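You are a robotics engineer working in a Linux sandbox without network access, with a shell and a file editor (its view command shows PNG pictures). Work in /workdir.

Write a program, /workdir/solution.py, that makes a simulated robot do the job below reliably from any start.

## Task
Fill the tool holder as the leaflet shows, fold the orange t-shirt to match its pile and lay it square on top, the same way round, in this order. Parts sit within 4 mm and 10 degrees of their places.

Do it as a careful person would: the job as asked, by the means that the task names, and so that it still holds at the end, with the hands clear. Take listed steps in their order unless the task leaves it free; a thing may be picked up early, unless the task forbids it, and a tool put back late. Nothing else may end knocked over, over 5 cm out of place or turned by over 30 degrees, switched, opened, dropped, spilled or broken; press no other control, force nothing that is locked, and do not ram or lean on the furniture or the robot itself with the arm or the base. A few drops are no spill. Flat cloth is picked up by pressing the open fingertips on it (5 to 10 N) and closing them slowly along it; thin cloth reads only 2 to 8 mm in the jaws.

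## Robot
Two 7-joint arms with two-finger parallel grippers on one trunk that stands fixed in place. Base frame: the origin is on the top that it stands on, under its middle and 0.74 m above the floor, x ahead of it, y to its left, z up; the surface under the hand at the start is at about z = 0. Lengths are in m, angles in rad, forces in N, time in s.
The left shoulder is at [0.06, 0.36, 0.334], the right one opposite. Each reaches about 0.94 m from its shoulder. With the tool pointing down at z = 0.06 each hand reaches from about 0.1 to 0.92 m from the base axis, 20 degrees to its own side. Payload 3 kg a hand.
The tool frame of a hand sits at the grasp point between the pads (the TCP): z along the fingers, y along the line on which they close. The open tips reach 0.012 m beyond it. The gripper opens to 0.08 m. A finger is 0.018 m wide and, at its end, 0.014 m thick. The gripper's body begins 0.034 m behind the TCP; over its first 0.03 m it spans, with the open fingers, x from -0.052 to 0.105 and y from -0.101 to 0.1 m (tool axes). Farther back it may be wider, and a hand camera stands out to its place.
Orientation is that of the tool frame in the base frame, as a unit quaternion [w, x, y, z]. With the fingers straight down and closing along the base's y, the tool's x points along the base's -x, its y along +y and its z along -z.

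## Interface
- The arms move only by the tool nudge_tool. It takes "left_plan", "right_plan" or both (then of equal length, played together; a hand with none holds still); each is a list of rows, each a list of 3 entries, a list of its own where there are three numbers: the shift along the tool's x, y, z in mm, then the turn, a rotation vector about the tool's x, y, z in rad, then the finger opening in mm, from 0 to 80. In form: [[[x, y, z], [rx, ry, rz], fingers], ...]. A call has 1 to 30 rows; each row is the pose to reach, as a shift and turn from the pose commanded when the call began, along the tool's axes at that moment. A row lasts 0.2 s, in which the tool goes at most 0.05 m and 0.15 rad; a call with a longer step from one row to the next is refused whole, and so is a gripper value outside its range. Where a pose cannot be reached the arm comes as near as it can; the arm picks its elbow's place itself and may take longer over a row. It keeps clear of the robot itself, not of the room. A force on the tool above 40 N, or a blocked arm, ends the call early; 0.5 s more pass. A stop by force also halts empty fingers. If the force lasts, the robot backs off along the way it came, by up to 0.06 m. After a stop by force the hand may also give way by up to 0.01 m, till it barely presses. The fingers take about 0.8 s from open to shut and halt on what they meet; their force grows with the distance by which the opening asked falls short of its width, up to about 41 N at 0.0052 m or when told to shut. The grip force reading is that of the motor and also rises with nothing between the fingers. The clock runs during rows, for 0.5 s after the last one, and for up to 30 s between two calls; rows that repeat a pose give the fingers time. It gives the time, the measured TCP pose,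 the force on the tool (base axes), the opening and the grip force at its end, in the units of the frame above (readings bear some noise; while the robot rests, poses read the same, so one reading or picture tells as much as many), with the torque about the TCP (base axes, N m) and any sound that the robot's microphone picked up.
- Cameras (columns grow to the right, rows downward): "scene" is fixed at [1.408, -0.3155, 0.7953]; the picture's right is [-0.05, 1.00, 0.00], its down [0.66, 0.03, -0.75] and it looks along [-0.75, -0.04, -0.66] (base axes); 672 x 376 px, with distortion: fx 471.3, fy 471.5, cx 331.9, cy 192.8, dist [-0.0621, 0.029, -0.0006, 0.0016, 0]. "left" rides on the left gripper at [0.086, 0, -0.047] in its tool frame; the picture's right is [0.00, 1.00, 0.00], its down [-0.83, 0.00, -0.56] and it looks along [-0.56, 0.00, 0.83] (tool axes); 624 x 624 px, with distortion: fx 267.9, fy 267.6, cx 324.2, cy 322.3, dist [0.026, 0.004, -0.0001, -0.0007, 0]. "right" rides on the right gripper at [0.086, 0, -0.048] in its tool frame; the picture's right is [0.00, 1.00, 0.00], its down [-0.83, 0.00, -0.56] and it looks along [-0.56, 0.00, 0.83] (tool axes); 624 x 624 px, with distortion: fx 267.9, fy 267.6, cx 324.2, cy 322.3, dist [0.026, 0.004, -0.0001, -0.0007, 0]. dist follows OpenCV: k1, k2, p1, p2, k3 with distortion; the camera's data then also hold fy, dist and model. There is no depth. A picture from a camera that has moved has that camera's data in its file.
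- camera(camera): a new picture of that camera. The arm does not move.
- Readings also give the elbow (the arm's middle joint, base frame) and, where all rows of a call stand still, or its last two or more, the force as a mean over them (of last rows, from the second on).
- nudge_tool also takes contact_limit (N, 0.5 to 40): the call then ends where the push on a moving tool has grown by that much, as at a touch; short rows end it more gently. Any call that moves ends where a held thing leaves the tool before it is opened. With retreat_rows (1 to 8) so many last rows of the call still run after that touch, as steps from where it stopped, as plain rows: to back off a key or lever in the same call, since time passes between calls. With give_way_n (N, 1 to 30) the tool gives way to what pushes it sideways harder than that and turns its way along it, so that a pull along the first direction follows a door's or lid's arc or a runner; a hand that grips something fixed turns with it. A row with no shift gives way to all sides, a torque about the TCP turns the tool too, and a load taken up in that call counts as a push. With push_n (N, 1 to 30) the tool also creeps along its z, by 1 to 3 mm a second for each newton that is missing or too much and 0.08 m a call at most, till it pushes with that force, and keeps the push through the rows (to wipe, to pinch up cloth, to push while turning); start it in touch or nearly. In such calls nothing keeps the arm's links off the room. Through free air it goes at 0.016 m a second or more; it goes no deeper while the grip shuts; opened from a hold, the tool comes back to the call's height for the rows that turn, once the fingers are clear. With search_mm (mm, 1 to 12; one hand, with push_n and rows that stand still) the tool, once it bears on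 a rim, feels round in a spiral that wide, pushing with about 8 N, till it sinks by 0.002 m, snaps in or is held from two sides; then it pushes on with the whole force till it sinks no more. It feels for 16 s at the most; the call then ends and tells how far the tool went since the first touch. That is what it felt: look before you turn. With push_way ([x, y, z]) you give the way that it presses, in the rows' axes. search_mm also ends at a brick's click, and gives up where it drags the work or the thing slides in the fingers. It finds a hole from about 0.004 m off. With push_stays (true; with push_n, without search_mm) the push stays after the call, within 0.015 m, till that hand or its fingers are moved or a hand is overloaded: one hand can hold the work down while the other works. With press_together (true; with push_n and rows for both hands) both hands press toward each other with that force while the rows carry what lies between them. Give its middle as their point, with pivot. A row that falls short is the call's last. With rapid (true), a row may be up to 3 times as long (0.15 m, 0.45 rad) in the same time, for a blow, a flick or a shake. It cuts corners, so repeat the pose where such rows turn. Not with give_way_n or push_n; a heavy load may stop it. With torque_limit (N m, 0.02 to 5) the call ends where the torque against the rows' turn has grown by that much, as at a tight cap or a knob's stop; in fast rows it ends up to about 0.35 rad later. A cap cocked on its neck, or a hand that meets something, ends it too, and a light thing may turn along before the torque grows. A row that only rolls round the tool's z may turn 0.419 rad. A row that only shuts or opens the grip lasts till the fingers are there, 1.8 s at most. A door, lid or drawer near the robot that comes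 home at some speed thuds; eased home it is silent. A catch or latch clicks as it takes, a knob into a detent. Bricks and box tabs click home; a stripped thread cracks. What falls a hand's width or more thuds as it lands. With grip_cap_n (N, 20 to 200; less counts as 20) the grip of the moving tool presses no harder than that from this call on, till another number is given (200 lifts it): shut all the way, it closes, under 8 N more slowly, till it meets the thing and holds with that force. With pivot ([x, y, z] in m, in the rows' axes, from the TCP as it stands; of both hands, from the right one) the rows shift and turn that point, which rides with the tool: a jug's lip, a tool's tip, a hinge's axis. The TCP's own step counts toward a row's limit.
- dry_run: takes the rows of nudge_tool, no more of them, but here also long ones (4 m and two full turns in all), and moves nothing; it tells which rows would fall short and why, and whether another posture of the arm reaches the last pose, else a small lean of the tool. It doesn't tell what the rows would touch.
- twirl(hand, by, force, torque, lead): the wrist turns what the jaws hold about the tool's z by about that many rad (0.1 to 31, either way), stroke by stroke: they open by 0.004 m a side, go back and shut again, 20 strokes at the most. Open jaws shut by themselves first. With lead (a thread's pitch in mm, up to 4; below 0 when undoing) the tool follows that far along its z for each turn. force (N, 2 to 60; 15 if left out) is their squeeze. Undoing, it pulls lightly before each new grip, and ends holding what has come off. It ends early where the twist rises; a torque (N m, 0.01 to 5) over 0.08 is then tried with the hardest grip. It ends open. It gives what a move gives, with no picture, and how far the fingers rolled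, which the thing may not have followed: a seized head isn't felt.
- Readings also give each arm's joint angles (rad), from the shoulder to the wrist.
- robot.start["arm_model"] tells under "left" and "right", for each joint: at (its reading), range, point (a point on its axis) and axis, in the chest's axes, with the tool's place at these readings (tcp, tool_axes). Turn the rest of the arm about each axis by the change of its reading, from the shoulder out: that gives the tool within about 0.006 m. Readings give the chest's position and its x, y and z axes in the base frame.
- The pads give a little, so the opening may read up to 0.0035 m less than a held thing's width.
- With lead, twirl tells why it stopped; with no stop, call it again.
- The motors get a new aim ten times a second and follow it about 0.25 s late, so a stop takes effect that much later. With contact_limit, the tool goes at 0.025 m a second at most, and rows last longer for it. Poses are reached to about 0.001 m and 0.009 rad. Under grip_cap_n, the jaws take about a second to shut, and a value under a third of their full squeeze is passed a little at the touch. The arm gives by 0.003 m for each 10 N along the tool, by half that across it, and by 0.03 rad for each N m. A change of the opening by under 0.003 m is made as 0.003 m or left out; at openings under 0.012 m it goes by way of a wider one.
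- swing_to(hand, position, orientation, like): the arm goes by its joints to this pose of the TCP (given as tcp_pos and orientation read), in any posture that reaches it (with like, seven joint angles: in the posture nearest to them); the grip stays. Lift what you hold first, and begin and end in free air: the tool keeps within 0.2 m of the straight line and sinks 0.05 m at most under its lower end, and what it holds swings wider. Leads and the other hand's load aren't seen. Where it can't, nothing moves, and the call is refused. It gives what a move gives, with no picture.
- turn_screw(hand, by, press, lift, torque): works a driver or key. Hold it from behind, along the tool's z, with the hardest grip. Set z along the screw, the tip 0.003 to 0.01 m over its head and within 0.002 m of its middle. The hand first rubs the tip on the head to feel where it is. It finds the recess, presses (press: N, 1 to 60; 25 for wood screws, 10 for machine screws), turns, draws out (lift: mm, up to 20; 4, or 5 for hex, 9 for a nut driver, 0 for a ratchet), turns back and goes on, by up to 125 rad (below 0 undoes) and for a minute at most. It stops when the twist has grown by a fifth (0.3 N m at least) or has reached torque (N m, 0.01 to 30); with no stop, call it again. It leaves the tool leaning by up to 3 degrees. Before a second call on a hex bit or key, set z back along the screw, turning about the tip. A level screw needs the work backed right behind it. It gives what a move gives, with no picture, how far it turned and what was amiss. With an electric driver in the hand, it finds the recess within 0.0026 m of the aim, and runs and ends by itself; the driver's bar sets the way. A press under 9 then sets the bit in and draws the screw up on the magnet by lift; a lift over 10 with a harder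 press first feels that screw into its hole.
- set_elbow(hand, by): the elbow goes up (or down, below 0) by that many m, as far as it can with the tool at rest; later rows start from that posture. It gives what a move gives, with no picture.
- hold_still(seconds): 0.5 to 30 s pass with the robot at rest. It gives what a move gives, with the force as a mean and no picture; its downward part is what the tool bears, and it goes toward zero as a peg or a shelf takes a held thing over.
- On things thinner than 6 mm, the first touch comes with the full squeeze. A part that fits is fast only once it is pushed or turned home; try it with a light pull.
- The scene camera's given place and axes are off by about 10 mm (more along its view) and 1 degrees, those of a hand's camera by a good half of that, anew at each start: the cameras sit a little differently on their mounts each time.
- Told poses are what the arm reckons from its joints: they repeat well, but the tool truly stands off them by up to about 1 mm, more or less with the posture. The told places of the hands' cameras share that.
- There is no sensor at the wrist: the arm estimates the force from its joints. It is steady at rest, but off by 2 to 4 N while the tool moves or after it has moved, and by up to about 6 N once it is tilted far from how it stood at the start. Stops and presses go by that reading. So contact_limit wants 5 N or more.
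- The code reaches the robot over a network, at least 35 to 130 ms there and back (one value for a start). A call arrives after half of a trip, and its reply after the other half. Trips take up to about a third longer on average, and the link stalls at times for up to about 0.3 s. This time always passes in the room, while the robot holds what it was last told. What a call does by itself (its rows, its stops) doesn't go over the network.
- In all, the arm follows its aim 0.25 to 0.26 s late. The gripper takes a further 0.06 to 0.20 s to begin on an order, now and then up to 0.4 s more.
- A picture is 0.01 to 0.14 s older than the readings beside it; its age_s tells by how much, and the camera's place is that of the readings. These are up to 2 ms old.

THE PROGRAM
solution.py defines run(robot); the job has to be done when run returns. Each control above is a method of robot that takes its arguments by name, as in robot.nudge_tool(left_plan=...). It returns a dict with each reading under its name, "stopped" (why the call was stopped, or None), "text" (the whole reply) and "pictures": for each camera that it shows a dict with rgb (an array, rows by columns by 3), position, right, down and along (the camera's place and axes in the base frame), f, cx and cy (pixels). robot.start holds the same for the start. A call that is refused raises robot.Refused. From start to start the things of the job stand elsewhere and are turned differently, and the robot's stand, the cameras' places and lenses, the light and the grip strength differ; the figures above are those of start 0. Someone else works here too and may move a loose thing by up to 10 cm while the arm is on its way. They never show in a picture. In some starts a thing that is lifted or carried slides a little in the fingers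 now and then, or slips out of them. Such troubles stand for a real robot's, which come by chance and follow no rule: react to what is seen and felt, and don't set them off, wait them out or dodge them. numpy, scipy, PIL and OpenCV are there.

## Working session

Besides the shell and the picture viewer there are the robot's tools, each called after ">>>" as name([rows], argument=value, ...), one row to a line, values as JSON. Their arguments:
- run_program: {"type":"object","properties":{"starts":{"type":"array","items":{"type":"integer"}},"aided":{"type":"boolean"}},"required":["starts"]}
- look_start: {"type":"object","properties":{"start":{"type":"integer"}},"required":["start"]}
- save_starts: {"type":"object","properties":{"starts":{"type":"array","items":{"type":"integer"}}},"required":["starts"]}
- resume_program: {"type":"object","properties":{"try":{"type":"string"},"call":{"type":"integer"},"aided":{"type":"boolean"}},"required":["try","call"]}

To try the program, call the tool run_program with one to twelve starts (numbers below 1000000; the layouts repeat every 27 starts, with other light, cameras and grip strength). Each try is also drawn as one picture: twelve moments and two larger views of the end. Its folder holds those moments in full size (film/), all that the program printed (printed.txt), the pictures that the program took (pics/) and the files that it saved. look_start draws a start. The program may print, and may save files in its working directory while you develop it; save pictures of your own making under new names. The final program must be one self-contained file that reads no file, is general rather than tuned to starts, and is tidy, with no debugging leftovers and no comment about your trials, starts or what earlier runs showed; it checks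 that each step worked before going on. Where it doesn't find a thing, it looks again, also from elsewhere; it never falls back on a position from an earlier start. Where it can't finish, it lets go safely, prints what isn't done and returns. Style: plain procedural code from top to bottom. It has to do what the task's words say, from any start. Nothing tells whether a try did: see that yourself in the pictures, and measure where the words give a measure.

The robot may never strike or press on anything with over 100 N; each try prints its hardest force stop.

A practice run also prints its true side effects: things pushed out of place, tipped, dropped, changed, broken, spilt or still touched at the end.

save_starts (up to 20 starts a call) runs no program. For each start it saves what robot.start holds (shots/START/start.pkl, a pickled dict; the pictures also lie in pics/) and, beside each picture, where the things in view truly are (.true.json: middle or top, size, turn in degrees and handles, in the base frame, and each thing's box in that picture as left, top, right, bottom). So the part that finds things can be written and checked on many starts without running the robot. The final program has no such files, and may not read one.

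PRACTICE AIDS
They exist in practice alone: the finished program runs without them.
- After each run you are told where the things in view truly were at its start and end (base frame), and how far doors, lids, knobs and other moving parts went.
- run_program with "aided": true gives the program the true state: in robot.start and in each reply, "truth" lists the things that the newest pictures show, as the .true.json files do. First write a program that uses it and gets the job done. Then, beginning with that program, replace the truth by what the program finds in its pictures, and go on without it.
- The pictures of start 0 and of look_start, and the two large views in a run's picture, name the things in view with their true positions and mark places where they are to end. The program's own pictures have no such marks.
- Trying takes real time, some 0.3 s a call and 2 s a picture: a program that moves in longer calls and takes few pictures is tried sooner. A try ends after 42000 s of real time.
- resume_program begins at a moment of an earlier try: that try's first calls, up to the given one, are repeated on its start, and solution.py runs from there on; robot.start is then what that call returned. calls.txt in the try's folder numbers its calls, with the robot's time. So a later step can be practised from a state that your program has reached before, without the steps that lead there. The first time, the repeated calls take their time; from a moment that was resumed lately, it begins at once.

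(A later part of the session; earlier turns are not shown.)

```bash
cd /workdir; cat src/a_motion.py src/b_camera.py
```

```text
"""Fills the tool holder as the leaflet shows, then folds the t-shirt and lays it on its pile."""
import re
import time
from functools import cache
from itertools import product

import cv2
import numpy as np
from scipy.ndimage import gaussian_filter1d, map_coordinates
from scipy.optimize import least_squares, minimize
from scipy.spatial import ConvexHull
from scipy.spatial.transform import Rotation

UP = np.array([0.0, 0.0, 1.0])
HANDS = ('left', 'right')
NOW = {}     # the newest readings
GRIP = {}    # the opening last asked of each hand, in mm
KNOWN = {}   # what has been measured so far
PLACES = {}  # where each tool was last seen, as (foot, axes)
DONE = []    # the steps that are done and checked


# ---------------------------------------------------------------- geometry

def turn(axis, degrees):
    return Rotation.from_rotvec(np.radians(degrees) * np.asarray(axis, float) / np.linalg.norm(axis)).as_matrix()


def heading(direction):
    return np.degrees(np.arctan2(direction[1], direction[0]))


def down(yaw, lean=0.0):
    """Tool axes with the fingers down and the camera looking toward yaw; lean swings the fingers that way."""
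    return turn(UP, yaw) @ turn([0, 1, 0], -lean) @ np.diag([-1.0, 1.0, -1.0])


def angle_between(axes, other):
    return np.degrees(Rotation.from_matrix(axes.T @ other).magnitude())


def ramp(x, zero, one):
    return np.clip((x - zero) / (one - zero), 0, 1)


def grid(xs, ys):
    return np.dstack(np.meshgrid(xs, ys))


def at_height(points, z):
    return np.concatenate([points[..., :2], np.full(points.shape[:-1] + (1,), z)], -1)


def ring(radius, z, corners=20):
    w = np.arange(corners) * 2 * np.pi / corners
    return np.c_[radius * np.cos(w), radius * np.sin(w), np.full(corners, z)]


# ---------------------------------------------------------------- the arms' shape and joints

def hand_boxes(opening):
    """Fingers, palm, camera, mounts and flange as (low corner, high corner) in the tool frame."""
    y = opening / 2000
    finger = np.array([[[-0.009, y, -0.009], [0.009, y + 0.014, 0.012]],
                       [[-0.01, y + 0.002, -0.02], [0.01, y + 0.02, -0.009]],
                       [[-0.011, y + 0.004, -0.036], [0.011, y + 0.027, -0.02]]])
    body = [[[-0.021, -0.102, -0.16], [0.021, 0.102, -0.034]], [[0.07, -0.015, -0.087], [0.11, 0.015, -0.036]],
            [[0.02, -0.008, -0.1], [0.08, 0.008, -0.07]], [[-0.052, -0.021, -0.11], [-0.02, 0.021, -0.042]],
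            [[-0.046, -0.046, -0.24], [0.046, 0.046, -0.108]]]
    return np.concatenate([finger, np.sort(finger * [1, -1, 1], 1), body])


def box_corners(box):
    return np.array(np.meshgrid(*box.T)).reshape(3, -1).T


def hand_room(places, axes, opening, cloud):
    """For each pose, the gap between the hand and a cloud of points; below 0 where they overlap."""
    cloud = cloud[np.linalg.norm(cloud - places.mean(0), axis=1) < 0.27 + np.ptp(places, axis=0).max()]
    local = ((cloud - places[:, None]) @ axes).astype(np.float32).transpose(2, 0, 1)
    gaps = [np.max([np.maximum(a - x, x - b) for x, a, b in zip(local, low, high)], 0).min(1, initial=1)
            for low, high in hand_boxes(opening).astype(np.float32)]
    return np.min(gaps, 0)


def lowest_point(axes, opening):
    """How far the hand reaches below its grasp point."""
    return -min((box_corners(box) @ axes[2]).min() for box in hand_boxes(opening))


def shoulder_of(hand):
    """The spot on the bench under an arm's shoulder."""
    return at_height(np.array(KNOWN['arms'][hand]['point'][0]), 0)


def chain(hand, q):
    """Tool places, tool axes, joint points and joint axes for a stack of postures."""
    model = KNOWN['arms'][hand]
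    axes, shift = np.tile(np.eye(3), (len(q), 1, 1)), np.tile(NOW['chest position'], (len(q), 1))
    points, hinges = [], []
    for point, hinge, change in zip(np.array(model['point']), np.array(model['axis']), (q - model['at']).T):
        points.append(axes @ point + shift)
        hinges.append(axes @ hinge)
        axes = axes @ Rotation.from_rotvec(change[:, None] * hinge / np.linalg.norm(hinge)).as_matrix()
        shift = points[-1] - axes @ point
    return axes @ model['tcp'] + shift, axes @ np.transpose(model['tool_axes']), np.stack(points, 1), np.stack(hinges, 1)


def arm_room(hand, q, cloud):
    """For each posture, the gap between the elbow, forearm or wrist and a cloud of points or the bench."""
    tips, tool, points, hinges = chain(hand, q)
    elbow, wrist, side = points[:, 3], points[:, 5], hinges[:, 5] * 0.06
    balls = np.stack([elbow, (2 * elbow + wrist) / 3, (elbow + 2 * wrist) / 3, wrist + side, wrist - side,
                      tips - 0.21 * tool[:, :, 2]], 1)
    squares = (balls ** 2).sum(2)[..., None] - 2 * balls @ cloud.T + (cloud ** 2).sum(1)
    return np.minimum(np.sqrt(abs(squares.min((1, 2)))), balls[..., 2].min(1)) - 0.065


def joint_range(hand):
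    low, high = np.array(KNOWN['arms'][hand]['range']).T
    low[3] = 0.45  # a straighter elbow gains no reach
    return low, high


def strain(hand, q):
    low, high = joint_range(hand)
    near_stops = np.maximum(0.4 - np.minimum(q - low, high - q), 0)
    return 10 * (near_stops ** 2).sum(-1) + 0.15 * q[..., 2] ** 2 + 0.02 * q[..., 4] ** 2


def solve(hand, places, axes, q, easing=45):
    """Postures that reach the poses, found from the postures q, and by how much they miss."""
    low, high = joint_range(hand)
    for k in range(easing + 15):
        tips, tool, points, hinges = chain(hand, q)
        miss = np.c_[places - tips, 0.3 * Rotation.from_matrix(axes @ tool.transpose(0, 2, 1)).as_rotvec()]
        rates = np.concatenate([np.cross(hinges, tips[:, None] - points), 0.3 * hinges], 2)
        free = np.clip(np.minimum(q - low, high - q) / 0.15, 0.02, 1)
        ease = 4 * free * (k < easing) * np.stack([strain(hand, q - d) - strain(hand, q + d) for d in np.eye(7) / 100], 1)
        weighted = rates * free[..., None]
        rest = miss[..., None] - rates.transpose(0, 2, 1) @ ease[..., None]
        step = ease + (weighted @ np.linalg.solve(rates.transpose(0, 2, 1) @ weighted + 2e-4 * np.eye(6), rest))[..., 0]
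        q = np.clip(q + step / np.maximum(1, abs(step).max(1, keepdims=True) / 0.3), low + 0.02, high - 0.02)
    return q, np.linalg.norm(miss, axis=1)


def postures(hand, places, axes, cloud):
    """The easiest posture for each pose and its cost; a cost over 2 means that the pose is out of reach."""
    model = KNOWN['arms'][hand]
    wrists = places - 0.21 * axes[:, :, 2] - model['point'][0]
    bearings = model['axis'][0][2] * np.arctan2(wrists[:, 1], wrists[:, 0])
    seeds = np.array([[-0.7 * swivel, 0.6, swivel, 1.7, -0.6 * swivel, 0.9, roll]
                      for swivel in (0, -0.8, 0.8) for roll in (-0.8, -2.9, 1.3)])
    q = (seeds + bearings[:, None, None] * np.eye(7)[0]).reshape(-1, 7)
    q, miss = solve(hand, places.repeat(len(seeds), 0), axes.repeat(len(seeds), 0), q)
    cost = strain(hand, q) + 2000 * np.maximum(miss - 5e-4, 0) + 2.5 * ramp(arm_room(hand, q, cloud), 0.02, 0)
    cost = cost.reshape(len(places), -1)
    return q.reshape(len(places), -1, 7)[np.arange(len(places)), cost.argmin(1)], cost.min(1)


# ---------------------------------------------------------------- moving

def pose(hand):
    axes = Rotation.from_quat(np.roll(NOW[hand + '_orientation'], -1)).as_matrix()
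    return np.array(NOW[hand + '_tcp_pos']), axes


def plans_for(paths):
    """Paths of (place, axes, opening) rows as the robot takes them."""
    plans = {}
    for hand, path in paths.items():
        origin, frame = pose(hand)
        plans[hand + '_plan'] = [[((place - origin) @ frame * 1000).tolist(), Rotation.from_matrix(frame.T @ axes).as_rotvec().tolist(),
                                  min(float(opening), 80)] for place, axes, opening in path]
    return plans


def play(robot, paths, **options):
    """Runs paths of (place, axes, opening) rows, one for each hand. Tells whether they ran to their end."""
    for first in range(0, len(next(iter(paths.values()))), 30):
        parts = {hand: path[first:first + 30] for hand, path in paths.items()}
        NOW.update(robot.nudge_tool(**plans_for(parts), **options))
        GRIP.update({hand: min(part[-1][2], 80) for hand, part in parts.items()})
        if NOW['stopped'] or max(np.linalg.norm(pose(hand)[0] - part[-1][0]) for hand, part in parts.items()) > 0.015:
            return False
    return True


def rows_in_reach(robot, paths):
    """For each hand, how many rows of its path it can follow before it falls short."""
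    reply = robot.dry_run(**plans_for(paths))
    firsts = {hand: re.search(r'row (\d+)', reply.get(hand + ' hand would fall short', '')) for hand in paths}
    return {hand: int(first[1]) - 1 if first else len(paths[hand]) for hand, first in firsts.items()}


def rows_through(ways, step):
    """Even rows from where the hands are through their (place, axes, opening) way points."""
    paths = {hand: [(*pose(hand), GRIP[hand])] for hand in ways}
    for goals in zip(*ways.values()):
        legs = [(path[-1], goal) for path, goal in zip(paths.values(), goals)]
        count = 1 + int(max(max(np.linalg.norm(b[0] - a[0]) / step, angle_between(a[1], b[1]) / 7) for a, b in legs))
        for path, (a, b) in zip(paths.values(), legs):
            twist = Rotation.from_matrix(a[1].T @ b[1]).as_rotvec()
            path += [(a[0] + t * (b[0] - a[0]), a[1] @ Rotation.from_rotvec(t * twist).as_matrix(), b[2])
                     for t in np.arange(1, count + 1) / count]
    return {hand: path[1:] for hand, path in paths.items()}


def move(robot, hand, place, axes=None, opening=None, step=0.03, **options):
    goal = place, pose(hand)[1] if axes is None else axes, GRIP[hand] if opening is None else opening
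    return play(robot, rows_through({hand: [goal]}, step), **options)


def set_fingers(robot, hand, opening):
    return play(robot, {hand: [(*pose(hand), opening)]})


def rise(robot, hand, z):
    place = pose(hand)[0]
    return place[2] > z - 0.005 or move(robot, hand, at_height(place, z))


def swing(robot, hand, q):
    """Goes straight through the joints' angles to a posture, in shorter swings if a long one is refused."""
    start = np.array(NOW[hand + '_joint angles'])
    return swing_in_parts(robot, hand, start, q, 3)


def swing_in_parts(robot, hand, start, q, halvings):
    (place,), (axes,) = chain(hand, q[None])[:2]
    quaternion = np.roll(Rotation.from_matrix(axes).as_quat(), 1)
    if abs(q - start).max() < 2 or not halvings:
        try:
            NOW.update(robot.swing_to(hand=hand, position=place.tolist(), orientation=quaternion.tolist(), like=q.tolist()))
            return not NOW['stopped']
        except robot.Refused:
            if not halvings:
                return False
    middle = (start + q) / 2
    return swing_in_parts(robot, hand, start, middle, halvings - 1) and swing_in_parts(robot, hand, middle, q, halvings - 1)


def travel(robot, hand, place, axes, cloud, q=None, load=None):
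    """Goes to a pose in free air, as low as the things in the cloud allow; load holds points of what is carried."""
    if q is None:
        q = postures(hand, place[None], axes[None], cloud)[0][0]
    origin, frame = pose(hand)
    load = np.zeros((1, 3)) if load is None else load
    for z in np.arange(0.06, 0.4, 0.03):
        ends = np.array([at_height(p, max(p[2], z)) for p in (origin, place)])
        first, last = solve(hand, ends, np.array([frame, axes]), np.array([NOW[hand + '_joint angles'], q]), 5)[0]
        way = np.linspace(first, last, 25)
        places, turns = chain(hand, way)[:2]
        carried = (load @ turns.transpose(0, 2, 1) + places[:, None]).reshape(-1, 3)
        room = min(hand_room(places, turns, 80, cloud).min(), arm_room(hand, way, cloud).min(), carried[:, 2].min() - 0.01,
                   np.linalg.norm(carried[::7, None] - cloud, axis=2).min())
        if room > 0.018:
            break
    return rise(robot, hand, z) and swing(robot, hand, last) and move(robot, hand, place, axes)


# ---------------------------------------------------------------- the hand camera

def mounted(picture, mount):
    """The picture with its camera's place and axes set right by a small shift and turn on the mount."""
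    axes = np.array([picture['right'], picture['down'], picture['along']])
    return dict(picture, place=picture['position'] + mount[:3] @ axes, axes=cv2.Rodrigues(mount[3:6])[0] @ axes)


def project(picture, points):
    local = (points - picture['place']) @ picture['axes'].T
    x, y = np.moveaxis(local[..., :2] / np.maximum(local[..., 2:], 1e-3), -1, 0)
    k1, k2, p1, p2, k3 = picture['dist']
    r = np.minimum(x * x + y * y, 4)
    bend = 1 + r * (k1 + r * (k2 + r * k3))
    return np.stack([(x * bend + 2 * p1 * x * y + p2 * (r + 2 * x * x)) * picture['f'] + picture['cx'],
                     (y * bend + 2 * p2 * x * y + p1 * (r + 2 * y * y)) * picture['fy'] + picture['cy']], -1)


def sample(image, pixels):
    return cv2.remap(image, np.atleast_2d(pixels).astype(np.float32).reshape(len(pixels), -1, 2), None, cv2.INTER_LINEAR)


def tones(rgb):
    """Warmth, greenness and lightness of each pixel; shade changes the first two little."""
    red, green, blue = np.log(cv2.GaussianBlur(rgb.astype(np.float32), (0, 0), 0.7) + 4).transpose(2, 0, 1)
    return np.dstack([red - blue, green - (red + blue) / 2, (red + green + blue) / 3])


def bench_tone(picture):
    """The tone of the blue bench where it is lit."""
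    pixels = tones(picture['rgb'])[picture['free'] > 0]
    pixels = pixels[(pixels[:, 0] < -0.1) & (abs(pixels[:, 1]) < 0.12)]
    return np.median(pixels[pixels[:, 2] > np.percentile(pixels[:, 2], 97) - 0.35], 0)


def free_pixels(picture, place, axes, width):
    """1 where the hand itself does not hide the view."""
    hidden = np.zeros(picture['rgb'].shape[:2], np.uint8)
    for box in hand_boxes(width * 1000)[:6]:
        pixels = project(picture, box_corners(box) @ axes.T + place)
        cv2.fillConvexPoly(hidden, cv2.convexHull(pixels.astype(np.int32)), 1)
    hidden[530:] = 1
    return 1 - cv2.dilate(hidden, np.ones((11, 11)), borderValue=1).astype(np.float32)


def photo(robot):
    time.sleep(0.3)
    picture = mounted(robot.camera(camera='right')['pictures']['right'], KNOWN['mount'])
    picture['free'] = free_pixels(picture, *pose('right'), NOW['right_width'])
    return picture


def edge_map(picture, blur):
    """Where edges run, faint or strong, as vectors of a length near 1 at twice the angle of the edges' normals."""
    image = np.log(cv2.GaussianBlur(picture['rgb'].astype(np.float32), (0, 0), blur) + 12)
    image = 2 * image - image.mean(2, keepdims=True)
    slopes = (cv2.Sobel(image, -1, 1, 0) + 1j * cv2.Sobel(image, -1, 0, 1)) * blur / 7
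    power = (abs(slopes) ** 2).sum(2)
    doubled = (slopes ** 2).sum(2) / (0.4 * power + 1.2 * cv2.GaussianBlur(power, (0, 0), 2.2 * blur) + 0.001) * picture['free']
    return np.dstack([doubled.real, doubled.imag]).astype(np.float32)


def colours(picture):
    """How surely each pixel has each of the colours that matter, from 0 to 1, and where edges run."""
    warm, green, light = (tones(picture['rgb']) - KNOWN['bench']).astype(np.float32).transpose(2, 0, 1)
    shade = np.minimum(light, 0)
    return {'grey': ramp(warm - 0.12 * shade, 0.14, 0.3) * ramp(warm, 0.75, 0.58) * ramp(abs(green), 0.14, 0.08),
            'red': ramp(-green - 0.1 * warm, 0.04, 0.14) * ramp(warm, 0.1, 0.4),
            'brass': ramp(green - 0.06 * warm, 0.04, 0.12) * ramp(warm, 0.5, 0.9),
            'blue': ramp(warm - 0.1 * shade, -0.28, -0.52),
            'green': ramp(green, 0.06, 0.18) * ramp(warm, 0.8, 0.55),
            'lit': ramp(light, -1.9, -1.1), 'light': light, 'edges': edge_map(picture, max(0.9, 0.2 / picture['place'][2]))}


def cover(row_sums, pixels):
    """The sum of a map, given by its running sums along the rows, over the hull of some pixels, and the hull's area."""
    hull = cv2.convexHull(pixels.astype(np.float32))[:, 0]
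    hull = np.roll(hull, -hull[:, 1].argmin(), 0)
    k = hull[:, 1].argmax()
    pitch = (hull[k, 1] - hull[0, 1]) / 60
    y = hull[0, 1] + pitch * (np.arange(60) + 0.5)
    x = np.array([np.interp(y, side[:, 1], side[:, 0]) for side in (hull[:k + 1], np.vstack([hull[k:], hull[:1]])[::-1])])
    sums = map_coordinates(row_sums, [np.array([y, y]), np.clip(x - 0.5, 0, row_sums.shape[1] - 1)], order=1)
    return (sums[0] - sums[1]).sum() * pitch, max((x[0] - x[1]).sum() * pitch, 1)


def edges_near(picture, points, tangents, reach):
    """For each point of an outline the pixel of the nearest sharp edge, the edge's normal and whether there is one."""
    pixels = project(picture, points)
    along = project(picture, points + 1e-3 * tangents) - pixels
    along /= np.linalg.norm(along, axis=1, keepdims=True) + 1e-9
    normals = np.c_[along[:, 1], -along[:, 0]]
    steps = np.arange(-reach - 2, reach + 2.1, 0.5)
    image = picture['rgb'].astype(np.float32)
    profile = sum(sample(image, (pixels + k * along)[:, None] + steps[:, None] * normals[:, None]) for k in (-1, 0, 1)) / 3
    slope = np.linalg.norm(gaussian_filter1d(profile, 1.5, axis=1, order=1), axis=2)
    peaks = (slope >= np.roll(slope, 1, 1)) & (slope > np.roll(slope, -1, 1)) & (abs(steps) <= reach)
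    score = peaks * slope / (np.linalg.norm(gaussian_filter1d(profile, 6, axis=1), axis=2) + 25) * (1 - (steps / reach) ** 2 / 2)
    rows, best = np.arange(len(points)), np.clip(score.argmax(1), 1, len(steps) - 2)
    before, peak, after = (slope[rows, best + k] for k in (-1, 0, 1))
    offsets = steps[best] + 0.25 * (before - after) / np.minimum(before - 2 * peak + after, -1e-6)
    return pixels + offsets[:, None] * normals, normals, (score[rows, best] > 0.02) & (sample(picture['free'], pixels)[:, 0] > 0.9)
```

```bash
cd /workdir; cat src/e_cloth.py src/f_shirt.py src/z_run.py
```

```text
# ---------------------------------------------------------------- finding the shirt and its pile

# A shirt's frame has x from the collar toward the hem or the fold, and y to the left of that.
PILE_TOP = 0.042
PARKED = np.array([0.4, 0.55, 0.25])  # where the left hand is out of the way and out of sight


def on_level(picture, pixels, z):
    lens = np.array([[picture['f'], 0, picture['cx']], [0, picture['fy'], picture['cy']], [0, 0, 1]])
    rays = cv2.undistortPoints(pixels.astype(float), lens, np.array(picture['dist']))[:, 0] @ picture['axes'][:2] + picture['axes'][2]
    return picture['place'] + rays * (z - picture['place'][2]) / rays[:, 2:]


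def area(outline):
    return cv2.contourArea(outline[:, :2].astype(np.float32))


def orange_patches(picture, z):
    """The large orange things, taken to lie at the height z, as (outline, whether it is wholly in view)."""
    warm = tones(picture['rgb'])[..., 0] - KNOWN['bench'][0]
    core = cv2.morphologyEx((warm * picture['free'] > 1.4).astype(np.uint8), cv2.MORPH_OPEN, np.ones((3, 3)))
    contours = cv2.findContours(cv2.dilate(core, np.ones((3, 3))) & (warm > 0.8), cv2.RETR_EXTERNAL, cv2.CHAIN_APPROX_NONE)[0]
    patches = [(on_level(picture, pixels, z), sample(picture['free'], pixels).min() > 0.9) for pixels in contours if len(pixels) > 100]
    return [(outline, whole) for outline, whole in patches if 0.015 < area(outline) < 0.4 and np.linalg.norm(outline.mean(0)) < 0.9]


def square_frames(outline):
    """The four frames that line up with most of an outline's edges."""
    steps = np.roll(outline, -8, 0) - np.roll(outline, 8, 0)
    yaws = np.arange(0, 90, 0.25)
    yaw = yaws[np.exp(4 * np.cos(4 * np.radians(heading(steps.T) - yaws[:, None]))).sum(1).argmax()]
    return [turn(UP, yaw + 90 * k) for k in range(4)]


def frame_like(outline, axes):
    return min(square_frames(outline), key=lambda frame: angle_between(frame, axes))


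def farthest(points, x, y):
    return points[(points[:, :2] @ [x, y]).argmax()]


def bounds(outline, axes):
    """The middle and the size of the box round an outline."""
    low, high = np.percentile(outline @ axes, [1.5, 98.5], axis=0)
    return axes @ (low + high) / 2, (high - low)[:2]


def ink_map(picture, middle, axes, half):
    """The dark lines, of the print and the seams, on a level patch round a point; a pixel is 2 mm."""
    red = np.log(cv2.GaussianBlur(picture['rgb'][..., 0].astype(np.float32), (0, 0), 0.8) + 4)
    spots = middle + at_height(grid(*[np.arange(-count, count + 1) * 0.002 for count in np.round(half / 0.002)]), 0) @ axes.T
    ink = sample(cv2.morphologyEx(red, cv2.MORPH_BLACKHAT, np.ones((7, 7))), project(picture, spots))
    return cv2.GaussianBlur(np.minimum(ink, 0.4), (0, 0), 1.5), spots


def print_middle(picture, outline):
    """The middle of the dark print on a folded shirt, which lies toward its fold."""
    middle = outline.mean(0)
    spots = (middle + np.linspace(0.1, 0.85, 30)[:, None, None] * (outline - middle))
    red = np.log(cv2.GaussianBlur(picture['rgb'][..., 0].astype(np.float32), (0, 0), 1) + 4)
    ink = sample(cv2.morphologyEx(red, cv2.MORPH_BLACKHAT, np.ones((9, 9))), project(picture, spots))
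    return spots[ink > np.percentile(ink, 95)].mean(0)


def park_left(robot):
    if np.linalg.norm(pose('left')[0] - PARKED) > 0.05:
        travel(robot, 'left', PARKED, down(30), obstacles())


def look_down(robot, spot, z, yaw):
    """The outline of the orange thing nearest to a spot, from straight above it; looks again where it is cut off."""
    set_fingers(robot, 'right', 80)
    for height, slant in ((0.45, 0), (0.45, 0), (0.5, 30), (0.5, -30)):
        hand = down(yaw + slant, -17)
        park_left(robot)
        travel(robot, 'right', at_height(spot, height) - hand @ [0.086, 0, -0.048], hand, obstacles())
        picture = photo(robot)
        patches = orange_patches(picture, z)
        if patches:
            outline, whole = min(patches, key=lambda patch: np.linalg.norm((patch[0].mean(0) - spot)[:2]))
            if whole and np.linalg.norm((outline.mean(0) - spot)[:2]) < 0.05:
                return outline, picture
            spot = outline.mean(0)
    raise RuntimeError('the shirt or its pile was not found')


def hull_of(outline):
    """Evenly spread points on an outline's convex hull."""
    corners = outline[ConvexHull(outline[:, :2]).vertices]
    return np.vstack([np.linspace(a, b, 1 + int(np.linalg.norm(b - a) / 0.0015), endpoint=False)
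                      for a, b in zip(corners, np.roll(corners, -1, 0))])


def find_shirts(robot):
    """Notes roughly where the pile lies, and gives the shirt's middle."""
    for x, y, yaw in ((0.5, -0.1, 45), (0.35, 0.0, 0), (0.5, -0.25, 90), (0.3, -0.15, 45)):
        travel(robot, 'right', np.array([x, y, 0.42]), down(yaw, -20), obstacles())
        patches = sorted((outline for outline, _ in orange_patches(photo(robot), 0.02)), key=area)
        if len(patches) > 1:
            KNOWN['pile'] = patches[-2].mean(0), None, None
            return patches[-1].mean(0)
    raise RuntimeError('the shirt and its pile were not found')


def measure_pile(robot):
    """Notes the pile's middle, frame and size."""
    outline, picture = look_down(robot, KNOWN['pile'][0], PILE_TOP - 0.008, 0)
    outline = hull_of(outline)
    axes = max(square_frames(outline), key=lambda frame: frame[:, 0] @ (print_middle(picture, outline) - outline.mean(0)))
    middle, size = bounds(outline, axes)
    KNOWN['pile'] = at_height(middle, 0), axes, size


def measure_shirt(robot, spot, like, z):
    """The middle of the shirt's collar, its frame and its outline in that frame; like is about the frame expected."""
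    outline, KNOWN['picture'] = look_down(robot, spot, z, 45)
    if like is None:
        like = max(square_frames(outline), key=lambda frame: np.sum(outline @ frame[:, 0] > (outline @ frame[:, 0]).max() - 0.015))
    axes = frame_like(outline, like)
    collar = at_height(farthest(outline @ axes, -1, 0.15) + farthest(outline @ axes, -1, -0.15), 0) / 2
    local = outline @ axes - collar
    return axes @ collar, axes, local


def middle_of(shirt):
    origin, axes, outline = shirt
    return at_height(origin + axes @ bounds(outline, np.eye(3))[0], 0)


# ---------------------------------------------------------------- handling cloth

def go(robot, ways, step=0.03):
    return play(robot, rows_through(ways, step))


def holds_cloth(hand):
    return 0.0008 < NOW[hand + '_width'] < 0.015


def release(robot, hands):
    """Opens the hands where they are and lifts them off the cloth."""
    go(robot, {hand: [(*pose(hand), 30), (pose(hand)[0] + 0.05 * UP, pose(hand)[1], 45)] for hand in hands})


def pinch_rows(point, outward, axes, bite, thickness):
    """Rows in which the inner finger holds the cloth down, a bite from its edge, and the outer one scoops it up."""
    slope, opening = thickness / (bite + 0.015), bite + 0.012
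    tilt, rows = turn(np.cross(UP, outward), np.degrees(slope)), []
    for width in np.linspace(opening, 0, 9):
        z = lowest_point(axes, 0) + max(thickness, slope * (width + 0.014)) - 0.0025
        rows.append((at_height(point - bite * outward, z) + tilt @ outward * width / 2, tilt @ axes, 1000 * width))
    return [(rows[0][0] + z * UP, *rows[0][1:]) for z in (0.05, 0.028, 0.014, 0.008, 0.005, 0.003, 0.0015, 0)] + rows + rows[-1:] * 2


def pinch_edges(robot, edges, thickness):
    """Pinches the cloth's edge at each hand's (point, outward direction, tool axes, bite). Tells whether all hold cloth."""
    empty = sorted(edges, reverse=True)
    for part in (1, 0.7, 0.5):
        paths = {hand: pinch_rows(*edges[hand], part * thickness) for hand in empty}
        for hand, ((place, axes, opening), *_) in paths.items():
            set_fingers(robot, hand, opening)
            if part == 1 and not travel(robot, hand, place, axes, obstacles()):
                raise RuntimeError('the shirt is out of reach')
        play(robot, paths)
        empty = [hand for hand in empty if not holds_cloth(hand)]
        if not empty:
            return True
        release(robot, empty)
    release(robot, edges)
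    return False


def bow(start, end, height, count):
    """Rows that take a shut hand in a bow from one (place, axes) to another."""
    twist = Rotation.from_matrix(end[1] @ start[1].T).as_rotvec()
    return [(start[0] + (end[0] - start[0]) * (1 - np.cos(np.pi * t)) / 2 + height * np.sin(np.pi * t) * UP,
             Rotation.from_rotvec(t * twist).as_matrix() @ start[1], 0) for t in np.arange(1, count + 1) / count]


def stroke_rows(place, axes, forward, length):
    """Rows that let go, stroke forward and back away upward while the front finger stays put."""
    rows = [(place, axes, 15)] + [(place + part * length * forward, axes, 25) for part in (0.1, 0.3, 0.55, 0.8, 1)]
    return rows + [(place + (length - back) * forward + z * UP, axes, opening)
                   for back, z, opening in ((0.003, 0.01, 31), (0.013, 0.025, 51), (0.025, 0.042, 75), (0.03, 0.06, 75))]


def stroke_out(robot, forward, length):
    """Lets go and strokes the pinched edge flat in each hand's forward direction, as far as that hand reaches."""
    lengths = dict.fromkeys(forward, length)
    while True:
        paths = {hand: stroke_rows(*pose(hand), forward[hand], lengths[hand]) for hand in forward}
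        short = [hand for hand, count in rows_in_reach(robot, paths).items() if count < len(paths[hand]) and lengths[hand] > 0]
        if not short:
            return play(robot, paths)
        lengths.update({hand: max(lengths[hand] - 0.006, 0) for hand in short})


def slide(robot, spot, z, way):
    """Presses the open fingertips on the cloth at a spot and takes it through (shift, yaw) way points."""
    hand = down(way[0][1])
    set_fingers(robot, 'right', 80)
    if not travel(robot, 'right', at_height(spot, z + 0.055), hand, obstacles()):
        raise RuntimeError('the shirt is out of reach')
    move(robot, 'right', at_height(spot, z + 0.028))
    move(robot, 'right', at_height(spot, z + 0.004), step=0.004, contact_limit=6)
    start = pose('right')[0] - 0.0005 * UP
    play(robot, rows_through({'right': [(start + shift, down(yaw), 80) for shift, yaw in way]}, 0.015), push_n=7)
    rise(robot, 'right', z + 0.07)


# ---------------------------------------------------------------- folding the shirt

def turn_in_flap(robot, shirt, side, corners, creases):
    """Takes the corners over their creases, and slides the shirt until its other side is free to take. Gives the slide."""
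    origin, axes, outline = shirt
    outward, bite = side * axes[:, 1], 0.025
    hands = {'left': axes @ down(0), 'right': axes @ down(0, -15)}
    if not pinch_edges(robot, {hand: (origin + axes @ corners[hand], outward, hands[hand], bite) for hand in corners}, 0.003):
        return 0
    hands['right'], paths = axes @ down(0, -30), {}
    for hand in corners:
        reach = max(side * corners[hand][1] - bite - creases[hand], 0.015)
        end = at_height(pose(hand)[0] - 2 * reach * outward, 0.024 if hand == 'left' else 0.028 - 0.004 * side)
        paths[hand] = bow((pose(hand)[0] + 0.006 * UP, pose(hand)[1]), (end, hands[hand]), 0.72 * reach, 14)
    play(robot, paths)
    to_hem = np.linalg.norm((origin + axes @ farthest(outline, 1, -side) - shoulder_of('left'))[:2])
    to_holder = ((origin + axes @ farthest(outline, 0, -side) - on_holder(box_corners(np.array([-BLOCK, BLOCK])))) @ axes[:, 1]).min()
    shift = max(to_hem - 0.765, 0.12 - to_holder, 0)
    if shift:
        ends = {hand: at_height(paths[hand][-1][0], lowest_point(hands[hand], 0) + 0.004) for hand in corners}
        go(robot, {hand: [(ends[hand] + way, hands[hand], 0) for way in (0, shift * axes[:, 1], shift * axes[:, 1] + 0.008 * UP)]
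                   for hand in corners}, 0.012)
    stroke_out(robot, dict.fromkeys(corners, -outward), 0.045)
    return shift


def fold_side(robot, shirt, side):
    """Folds the left (1) or right (-1) side in over the back, to half the pile's width."""
    half = KNOWN['pile'][2][1] / 2
    creases = {'left': half - 0.003, 'right': half + 0.006}
    for attempt in range(4):
        origin, axes, outline = shirt
        corners = {'left': farthest(outline, 1, side) - [0.015, 0, 0], 'right': farthest(outline[outline[:, 0] < 0.28], 0, side) + [0.006, 0, 0]}
        corners = {hand: corner for hand, corner in corners.items() if side * corner[1] > half + 0.02}
        if not corners:
            return shirt
        if attempt < 3:
            shift = turn_in_flap(robot, shirt, side, corners, creases)
            shirt = measure_shirt(robot, origin + axes @ [0.22, shift - 0.03 * (side + 1), 0], axes, 0.004)
    raise RuntimeError('a side of the shirt would not fold in')


def draw_from_base(robot, shirt):
    """Slides the strip along until there is room for the hands between its collar and the right arm's base."""
    for _ in range(3):
        origin, axes, _ = shirt
        lacking = 0.217 - (origin - shoulder_of('right')) @ axes[:, 0]
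        if lacking < 0.006:
            return shirt
        yaw = heading(axes[:, 0])
        slide(robot, origin + 0.36 * axes[:, 0], 0.004, [(0, yaw), (lacking * axes[:, 0], yaw)])
        shirt = measure_shirt(robot, middle_of(shirt) + lacking * axes[:, 0], axes, 0.005)
    raise RuntimeError('the shirt would not slide')


def fold_collar(robot, shirt):
    """Takes the strip by its shoulders and lays them on its hem, so that the front comes up."""
    bite, length = 0.031, KNOWN['pile'][2][0]
    for _ in range(3):
        origin, axes, outline = shirt
        along, upper = axes[:, 0], outline[outline[:, 0] < 0.1]
        hands = {'left': axes @ down(-90, 14), 'right': axes @ down(90, 14)}
        ys = {'left': upper[:, 1].max() - 0.021, 'right': upper[:, 1].min() + 0.021}
        spots = {hand: np.array([upper[abs(upper[:, 1] - y) < 0.004, 0].min(), y, 0]) for hand, y in ys.items()}
        if not pinch_edges(robot, {hand: (origin + axes @ spots[hand], -along, hands[hand], bite) for hand in HANDS}, 0.0035):
            shirt = measure_shirt(robot, middle_of(shirt), axes, 0.005)
            continue
        ways, last = {}, {'left': turn([0, 1, 0], 30) @ down(-90, 18), 'right': turn([0, 1, 0], 20) @ down(90, 5)}
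        for hand in HANDS:
            start, reach = pose(hand)[0] + 0.008 * UP, length + 0.018 - spots[hand][0] - bite
            end = at_height(start + axes @ [2 * reach, 0.05 * ys[hand], 0], 0.036), axes @ last[hand]
            ways[hand] = bow((start, pose(hand)[1]), end, 0.7 * reach, 20)
        go(robot, ways, 0.035)
        stroke_out(robot, dict.fromkeys(HANDS, along), 0.03)
        shirt = measure_shirt(robot, origin + 0.37 * along, turn(UP, 180) @ axes, 0.015)
        if abs(np.ptp(shirt[2][:, 0]) - length) < 0.04:
            return shirt
        break
    raise RuntimeError('the shirt would not fold in half')


def turn_round(robot, shirt):
    """Slides the folded shirt before its pile and turns it the same way round."""
    middle, square, _ = KNOWN['pile']
    along = turn(UP, 180) @ shirt[1][:, 0]
    goal = middle - 0.33 * square[:, 1]
    goal -= max((goal - middle_of(shirt)) @ along + 0.06, 0) * along
    for _ in range(3):
        spot = middle_of(shirt)
        spin = (heading(square[:, 0]) - heading(shirt[1][:, 0]) + 90) % 360 - 90
        if abs(spin) < 15 and np.linalg.norm(goal - spot) < 0.04:
            return shirt
        first = min(215 - 1.05 * spin, 45)
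        slide(robot, spot, 0.01, [(0, first)] + [(goal - spot, first + part * spin) for part in (0.1, 0.58, 1.05)])
        shirt = measure_shirt(robot, goal, square, 0.015)
    raise RuntimeError('the folded shirt would not turn')


def outward_of(axes):
    """The level direction in which a hand's fingers open."""
    level = at_height(axes[:, 1], 0)
    return level / np.linalg.norm(level)


def right_landing(place):
    """The right hand's axes, turned as little as may be, for stroking at a place clear of the post and the left arm."""
    square, post = KNOWN['pile'][1], camera_post()
    base = shoulder_of('left') + np.vstack([ring(0.098, z, 60) for z in np.arange(0.08, 0.33, 0.01)])
    turns = np.array(list(product((8, 16, 24, 30), (5, 12, 20), (-8, 0, 8, 16))))
    hands = np.array([square @ turn(UP, yaw) @ turn([1, 0, 0], roll) @ down(0, lean) for yaw, roll, lean in turns])
    ends = np.array([place + 0.038 * outward_of(hand) for hand in hands])
    q = solve('right', ends, hands, np.tile(NOW['right_joint angles'], (len(hands), 1)), 20)[0]
    rooms = [hand_room(ends, hands, 25, base), arm_room('right', q, shoulder_of('left')[None] + NOW['chest position']) - 0.132,
             hand_room(ends, hands, 25, post) - 0.015, arm_room('right', q, post) - 0.02]
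    k = np.argmin(abs(turns - [8, 0, -4]) @ [1, 0.5, 0.4] - [1500, 1500, 3000, 1500] @ np.minimum(rooms, 0))
    return hands[k]


def landing_ways(starts, spots, short):
    """Way points that draw the pinched spots from their start poses to their places on the pile, or short of them.

    The hands turn so as to pass the camera post, each other and the left arm's base.
    """
    middle, square, _ = KNOWN['pile']
    ends = {hand: middle + square @ (spots[hand] + [0, -short, PILE_TOP + 0.033]) for hand in HANDS}
    left = square @ turn(UP, 20) @ turn([0, 1, 0], 15) @ down(-90, -45)
    turns = {'left': (left, left), 'right': (square @ turn(UP, 14) @ turn([1, 0, 0], 10) @ down(0, -10), right_landing(ends['right']))}
    ways = {}
    for hand, (passing, last) in turns.items():
        start, frame = starts[hand]
        steps = [(-0.25, 0.035, passing), (-0.09, 0.035, passing), (-0.03, 0.028, last), (0, 0, last)]
        ways[hand] = [(start + 0.02 * UP + 0.005 * square[:, 1], frame, 0)] + [(ends[hand] + square @ [0, y, z], axes, 0) for y, z, axes in steps]
    return ways


def land_on_pile(robot, spots, width):
    """Draws the pinched shirt over the pile as far as there is room, and lets go with one hand after the other."""
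    middle, square, _ = KNOWN['pile']
    least = max(0.111 + width / 2 - (shoulder_of('left') - middle) @ square[:, 1], 0)
    for short in least + np.arange(0, 0.025, 0.005):
        ways = landing_ways({hand: pose(hand) for hand in HANDS}, spots, short)
        if all(count == len(ways[hand]) for hand, count in rows_in_reach(robot, ways).items()):
            break
    go(robot, ways, 0.02)
    stroke_out(robot, {'left': square[:, 0]}, 0.04)
    move(robot, 'left', pose('left')[0] + square @ [0.1, -0.15, 0.05])
    stroke_out(robot, {'right': outward_of(pose('right')[1])}, 0.04)
    move(robot, 'right', pose('right')[0] + square @ [0.06, -0.1, 0.05])


def draw_onto_pile(robot, shirt):
    """Takes the folded shirt by the two corners next to the pile and draws it up on top."""
    for bite, least in ((0.052, 0.0068), (0.058, 0.0062), (0.058, 0.003)):
        origin, axes, outline = shirt
        middle, (length, width) = bounds(outline, np.eye(3))
        x, y = middle[0] + 0.036 - length / 2, middle[1] + width / 2 - 0.034
        points = {'left': [outline[abs(outline[:, 1] - y) < 0.01, 0].max(), y, 0], 'right': [x, outline[abs(outline[:, 0] - x) < 0.01, 1].max(), 0]}
        hands, bites = {'left': axes @ down(-72, -35), 'right': axes @ down(8, -8)}, {'left': 0.037, 'right': bite}
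        outward = {hand: outward_of(hands[hand]) for hand in HANDS}
        if pinch_edges(robot, {hand: (origin + axes @ points[hand], outward[hand], hands[hand], bites[hand]) for hand in HANDS}, 0.009):
            if NOW['right_width'] > least:
                land_on_pile(robot, {hand: at_height((pose(hand)[0] - middle_of(shirt)) @ axes, 0) for hand in HANDS}, width)
                return shirt
            for hand in HANDS:  # too thin a pinch has missed the lower half
                move(robot, hand, pose(hand)[0] + 0.011 * UP)
                stroke_out(robot, {hand: outward[hand]}, 0.04)
        shirt = measure_shirt(robot, middle_of(shirt), axes, 0.015)
    raise RuntimeError('the folded shirt could not be taken up')


def offset_on_pile(picture, pattern, size):
    """Where the pattern of the shirt's front shows on the pile, as (likeness, shift in the pile's frame, turn)."""
    middle, square, _ = KNOWN['pile']
    matches = []
    for yaw in range(-25, 26):
        ink, spots = ink_map(picture, middle + (PILE_TOP + 0.013) * UP, square @ turn(UP, yaw), size / 2 + 0.08)
        _, likeness, _, (column, row) = cv2.minMaxLoc(cv2.matchTemplate(ink, pattern, cv2.TM_CCOEFF_NORMED))
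        matches.append((likeness, at_height((spots[row + pattern.shape[0] // 2, column + pattern.shape[1] // 2] - middle) @ square, 0), yaw))
    return max(matches, key=lambda match: match[0])


def check_on_pile(robot, shirt):
    """Looks whether the shirt lies square on the pile; shirt is how it lay before it was drawn up."""
    middle, square, pile_size = KNOWN['pile']
    size = bounds(shirt[2], np.eye(3))[1]
    pattern = ink_map(KNOWN['picture'], middle_of(shirt) + 0.013 * UP, shirt[1], size / 2 - 0.015)[0]
    outline, picture = look_down(robot, middle, PILE_TOP, 0)
    likeness, shift, yaw = offset_on_pile(picture, pattern, size)
    overhang = (abs((outline - middle) @ square)[:, :2] - pile_size / 2).max()
    if likeness < 0.4 or (abs(shift[:2]) + abs(size - pile_size) / 2).max() > 0.025 or abs(yaw) > 10 or overhang > 0.025:
        raise RuntimeError('the shirt does not lie square on the pile')


# ---------------------------------------------------------------- the job

def clear_hands(robot):
    """Sets down what the hands still hold, opens them and lifts them clear."""
    for hand in HANDS:
        if GRIP[hand] == 0 and NOW[hand + '_width'] > 0.0008:
            place, axes = pose(hand)
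            move(robot, hand, at_height(place, min(place[2], lowest_point(axes, 0) + 0.01)), step=0.005, contact_limit=6)
            set_fingers(robot, hand, 1000 * NOW[hand + '_width'] + 15)
    for hand in HANDS:
        rise(robot, hand, 0.2)


def run(robot):
    NOW.update(robot.start)
    GRIP.update(left=80, right=80)
    KNOWN.update(arms=robot.start['arm_model'], mount=np.zeros(6))
    try:
        move(robot, 'left', np.array([0.45, 0.3, 0.3]))
        find_holder(robot)
        for name in SEATS:
            seat_tool(robot, name)
        spot = find_shirts(robot)
        measure_pile(robot)
        shirt = measure_shirt(robot, spot, None, 0.003)
        shirt = fold_side(robot, shirt, 1)
        shirt = fold_side(robot, shirt, -1)
        shirt = draw_from_base(robot, shirt)
        shirt = fold_collar(robot, shirt)
        DONE.append('folding the shirt')
        measure_pile(robot)
        shirt = turn_round(robot, shirt)
        shirt = draw_onto_pile(robot, shirt)
        check_on_pile(robot, shirt)
        print('The holder is filled and the shirt lies folded on its pile.')
    except (RuntimeError, robot.Refused) as trouble:
        undone = [step for step in (*SEATS, 'folding the shirt', 'laying it on the pile') if step not in DONE]
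        print(f'Stopped: {trouble}. Not done: {", ".join(undone)}.')
        clear_hands(robot)
```

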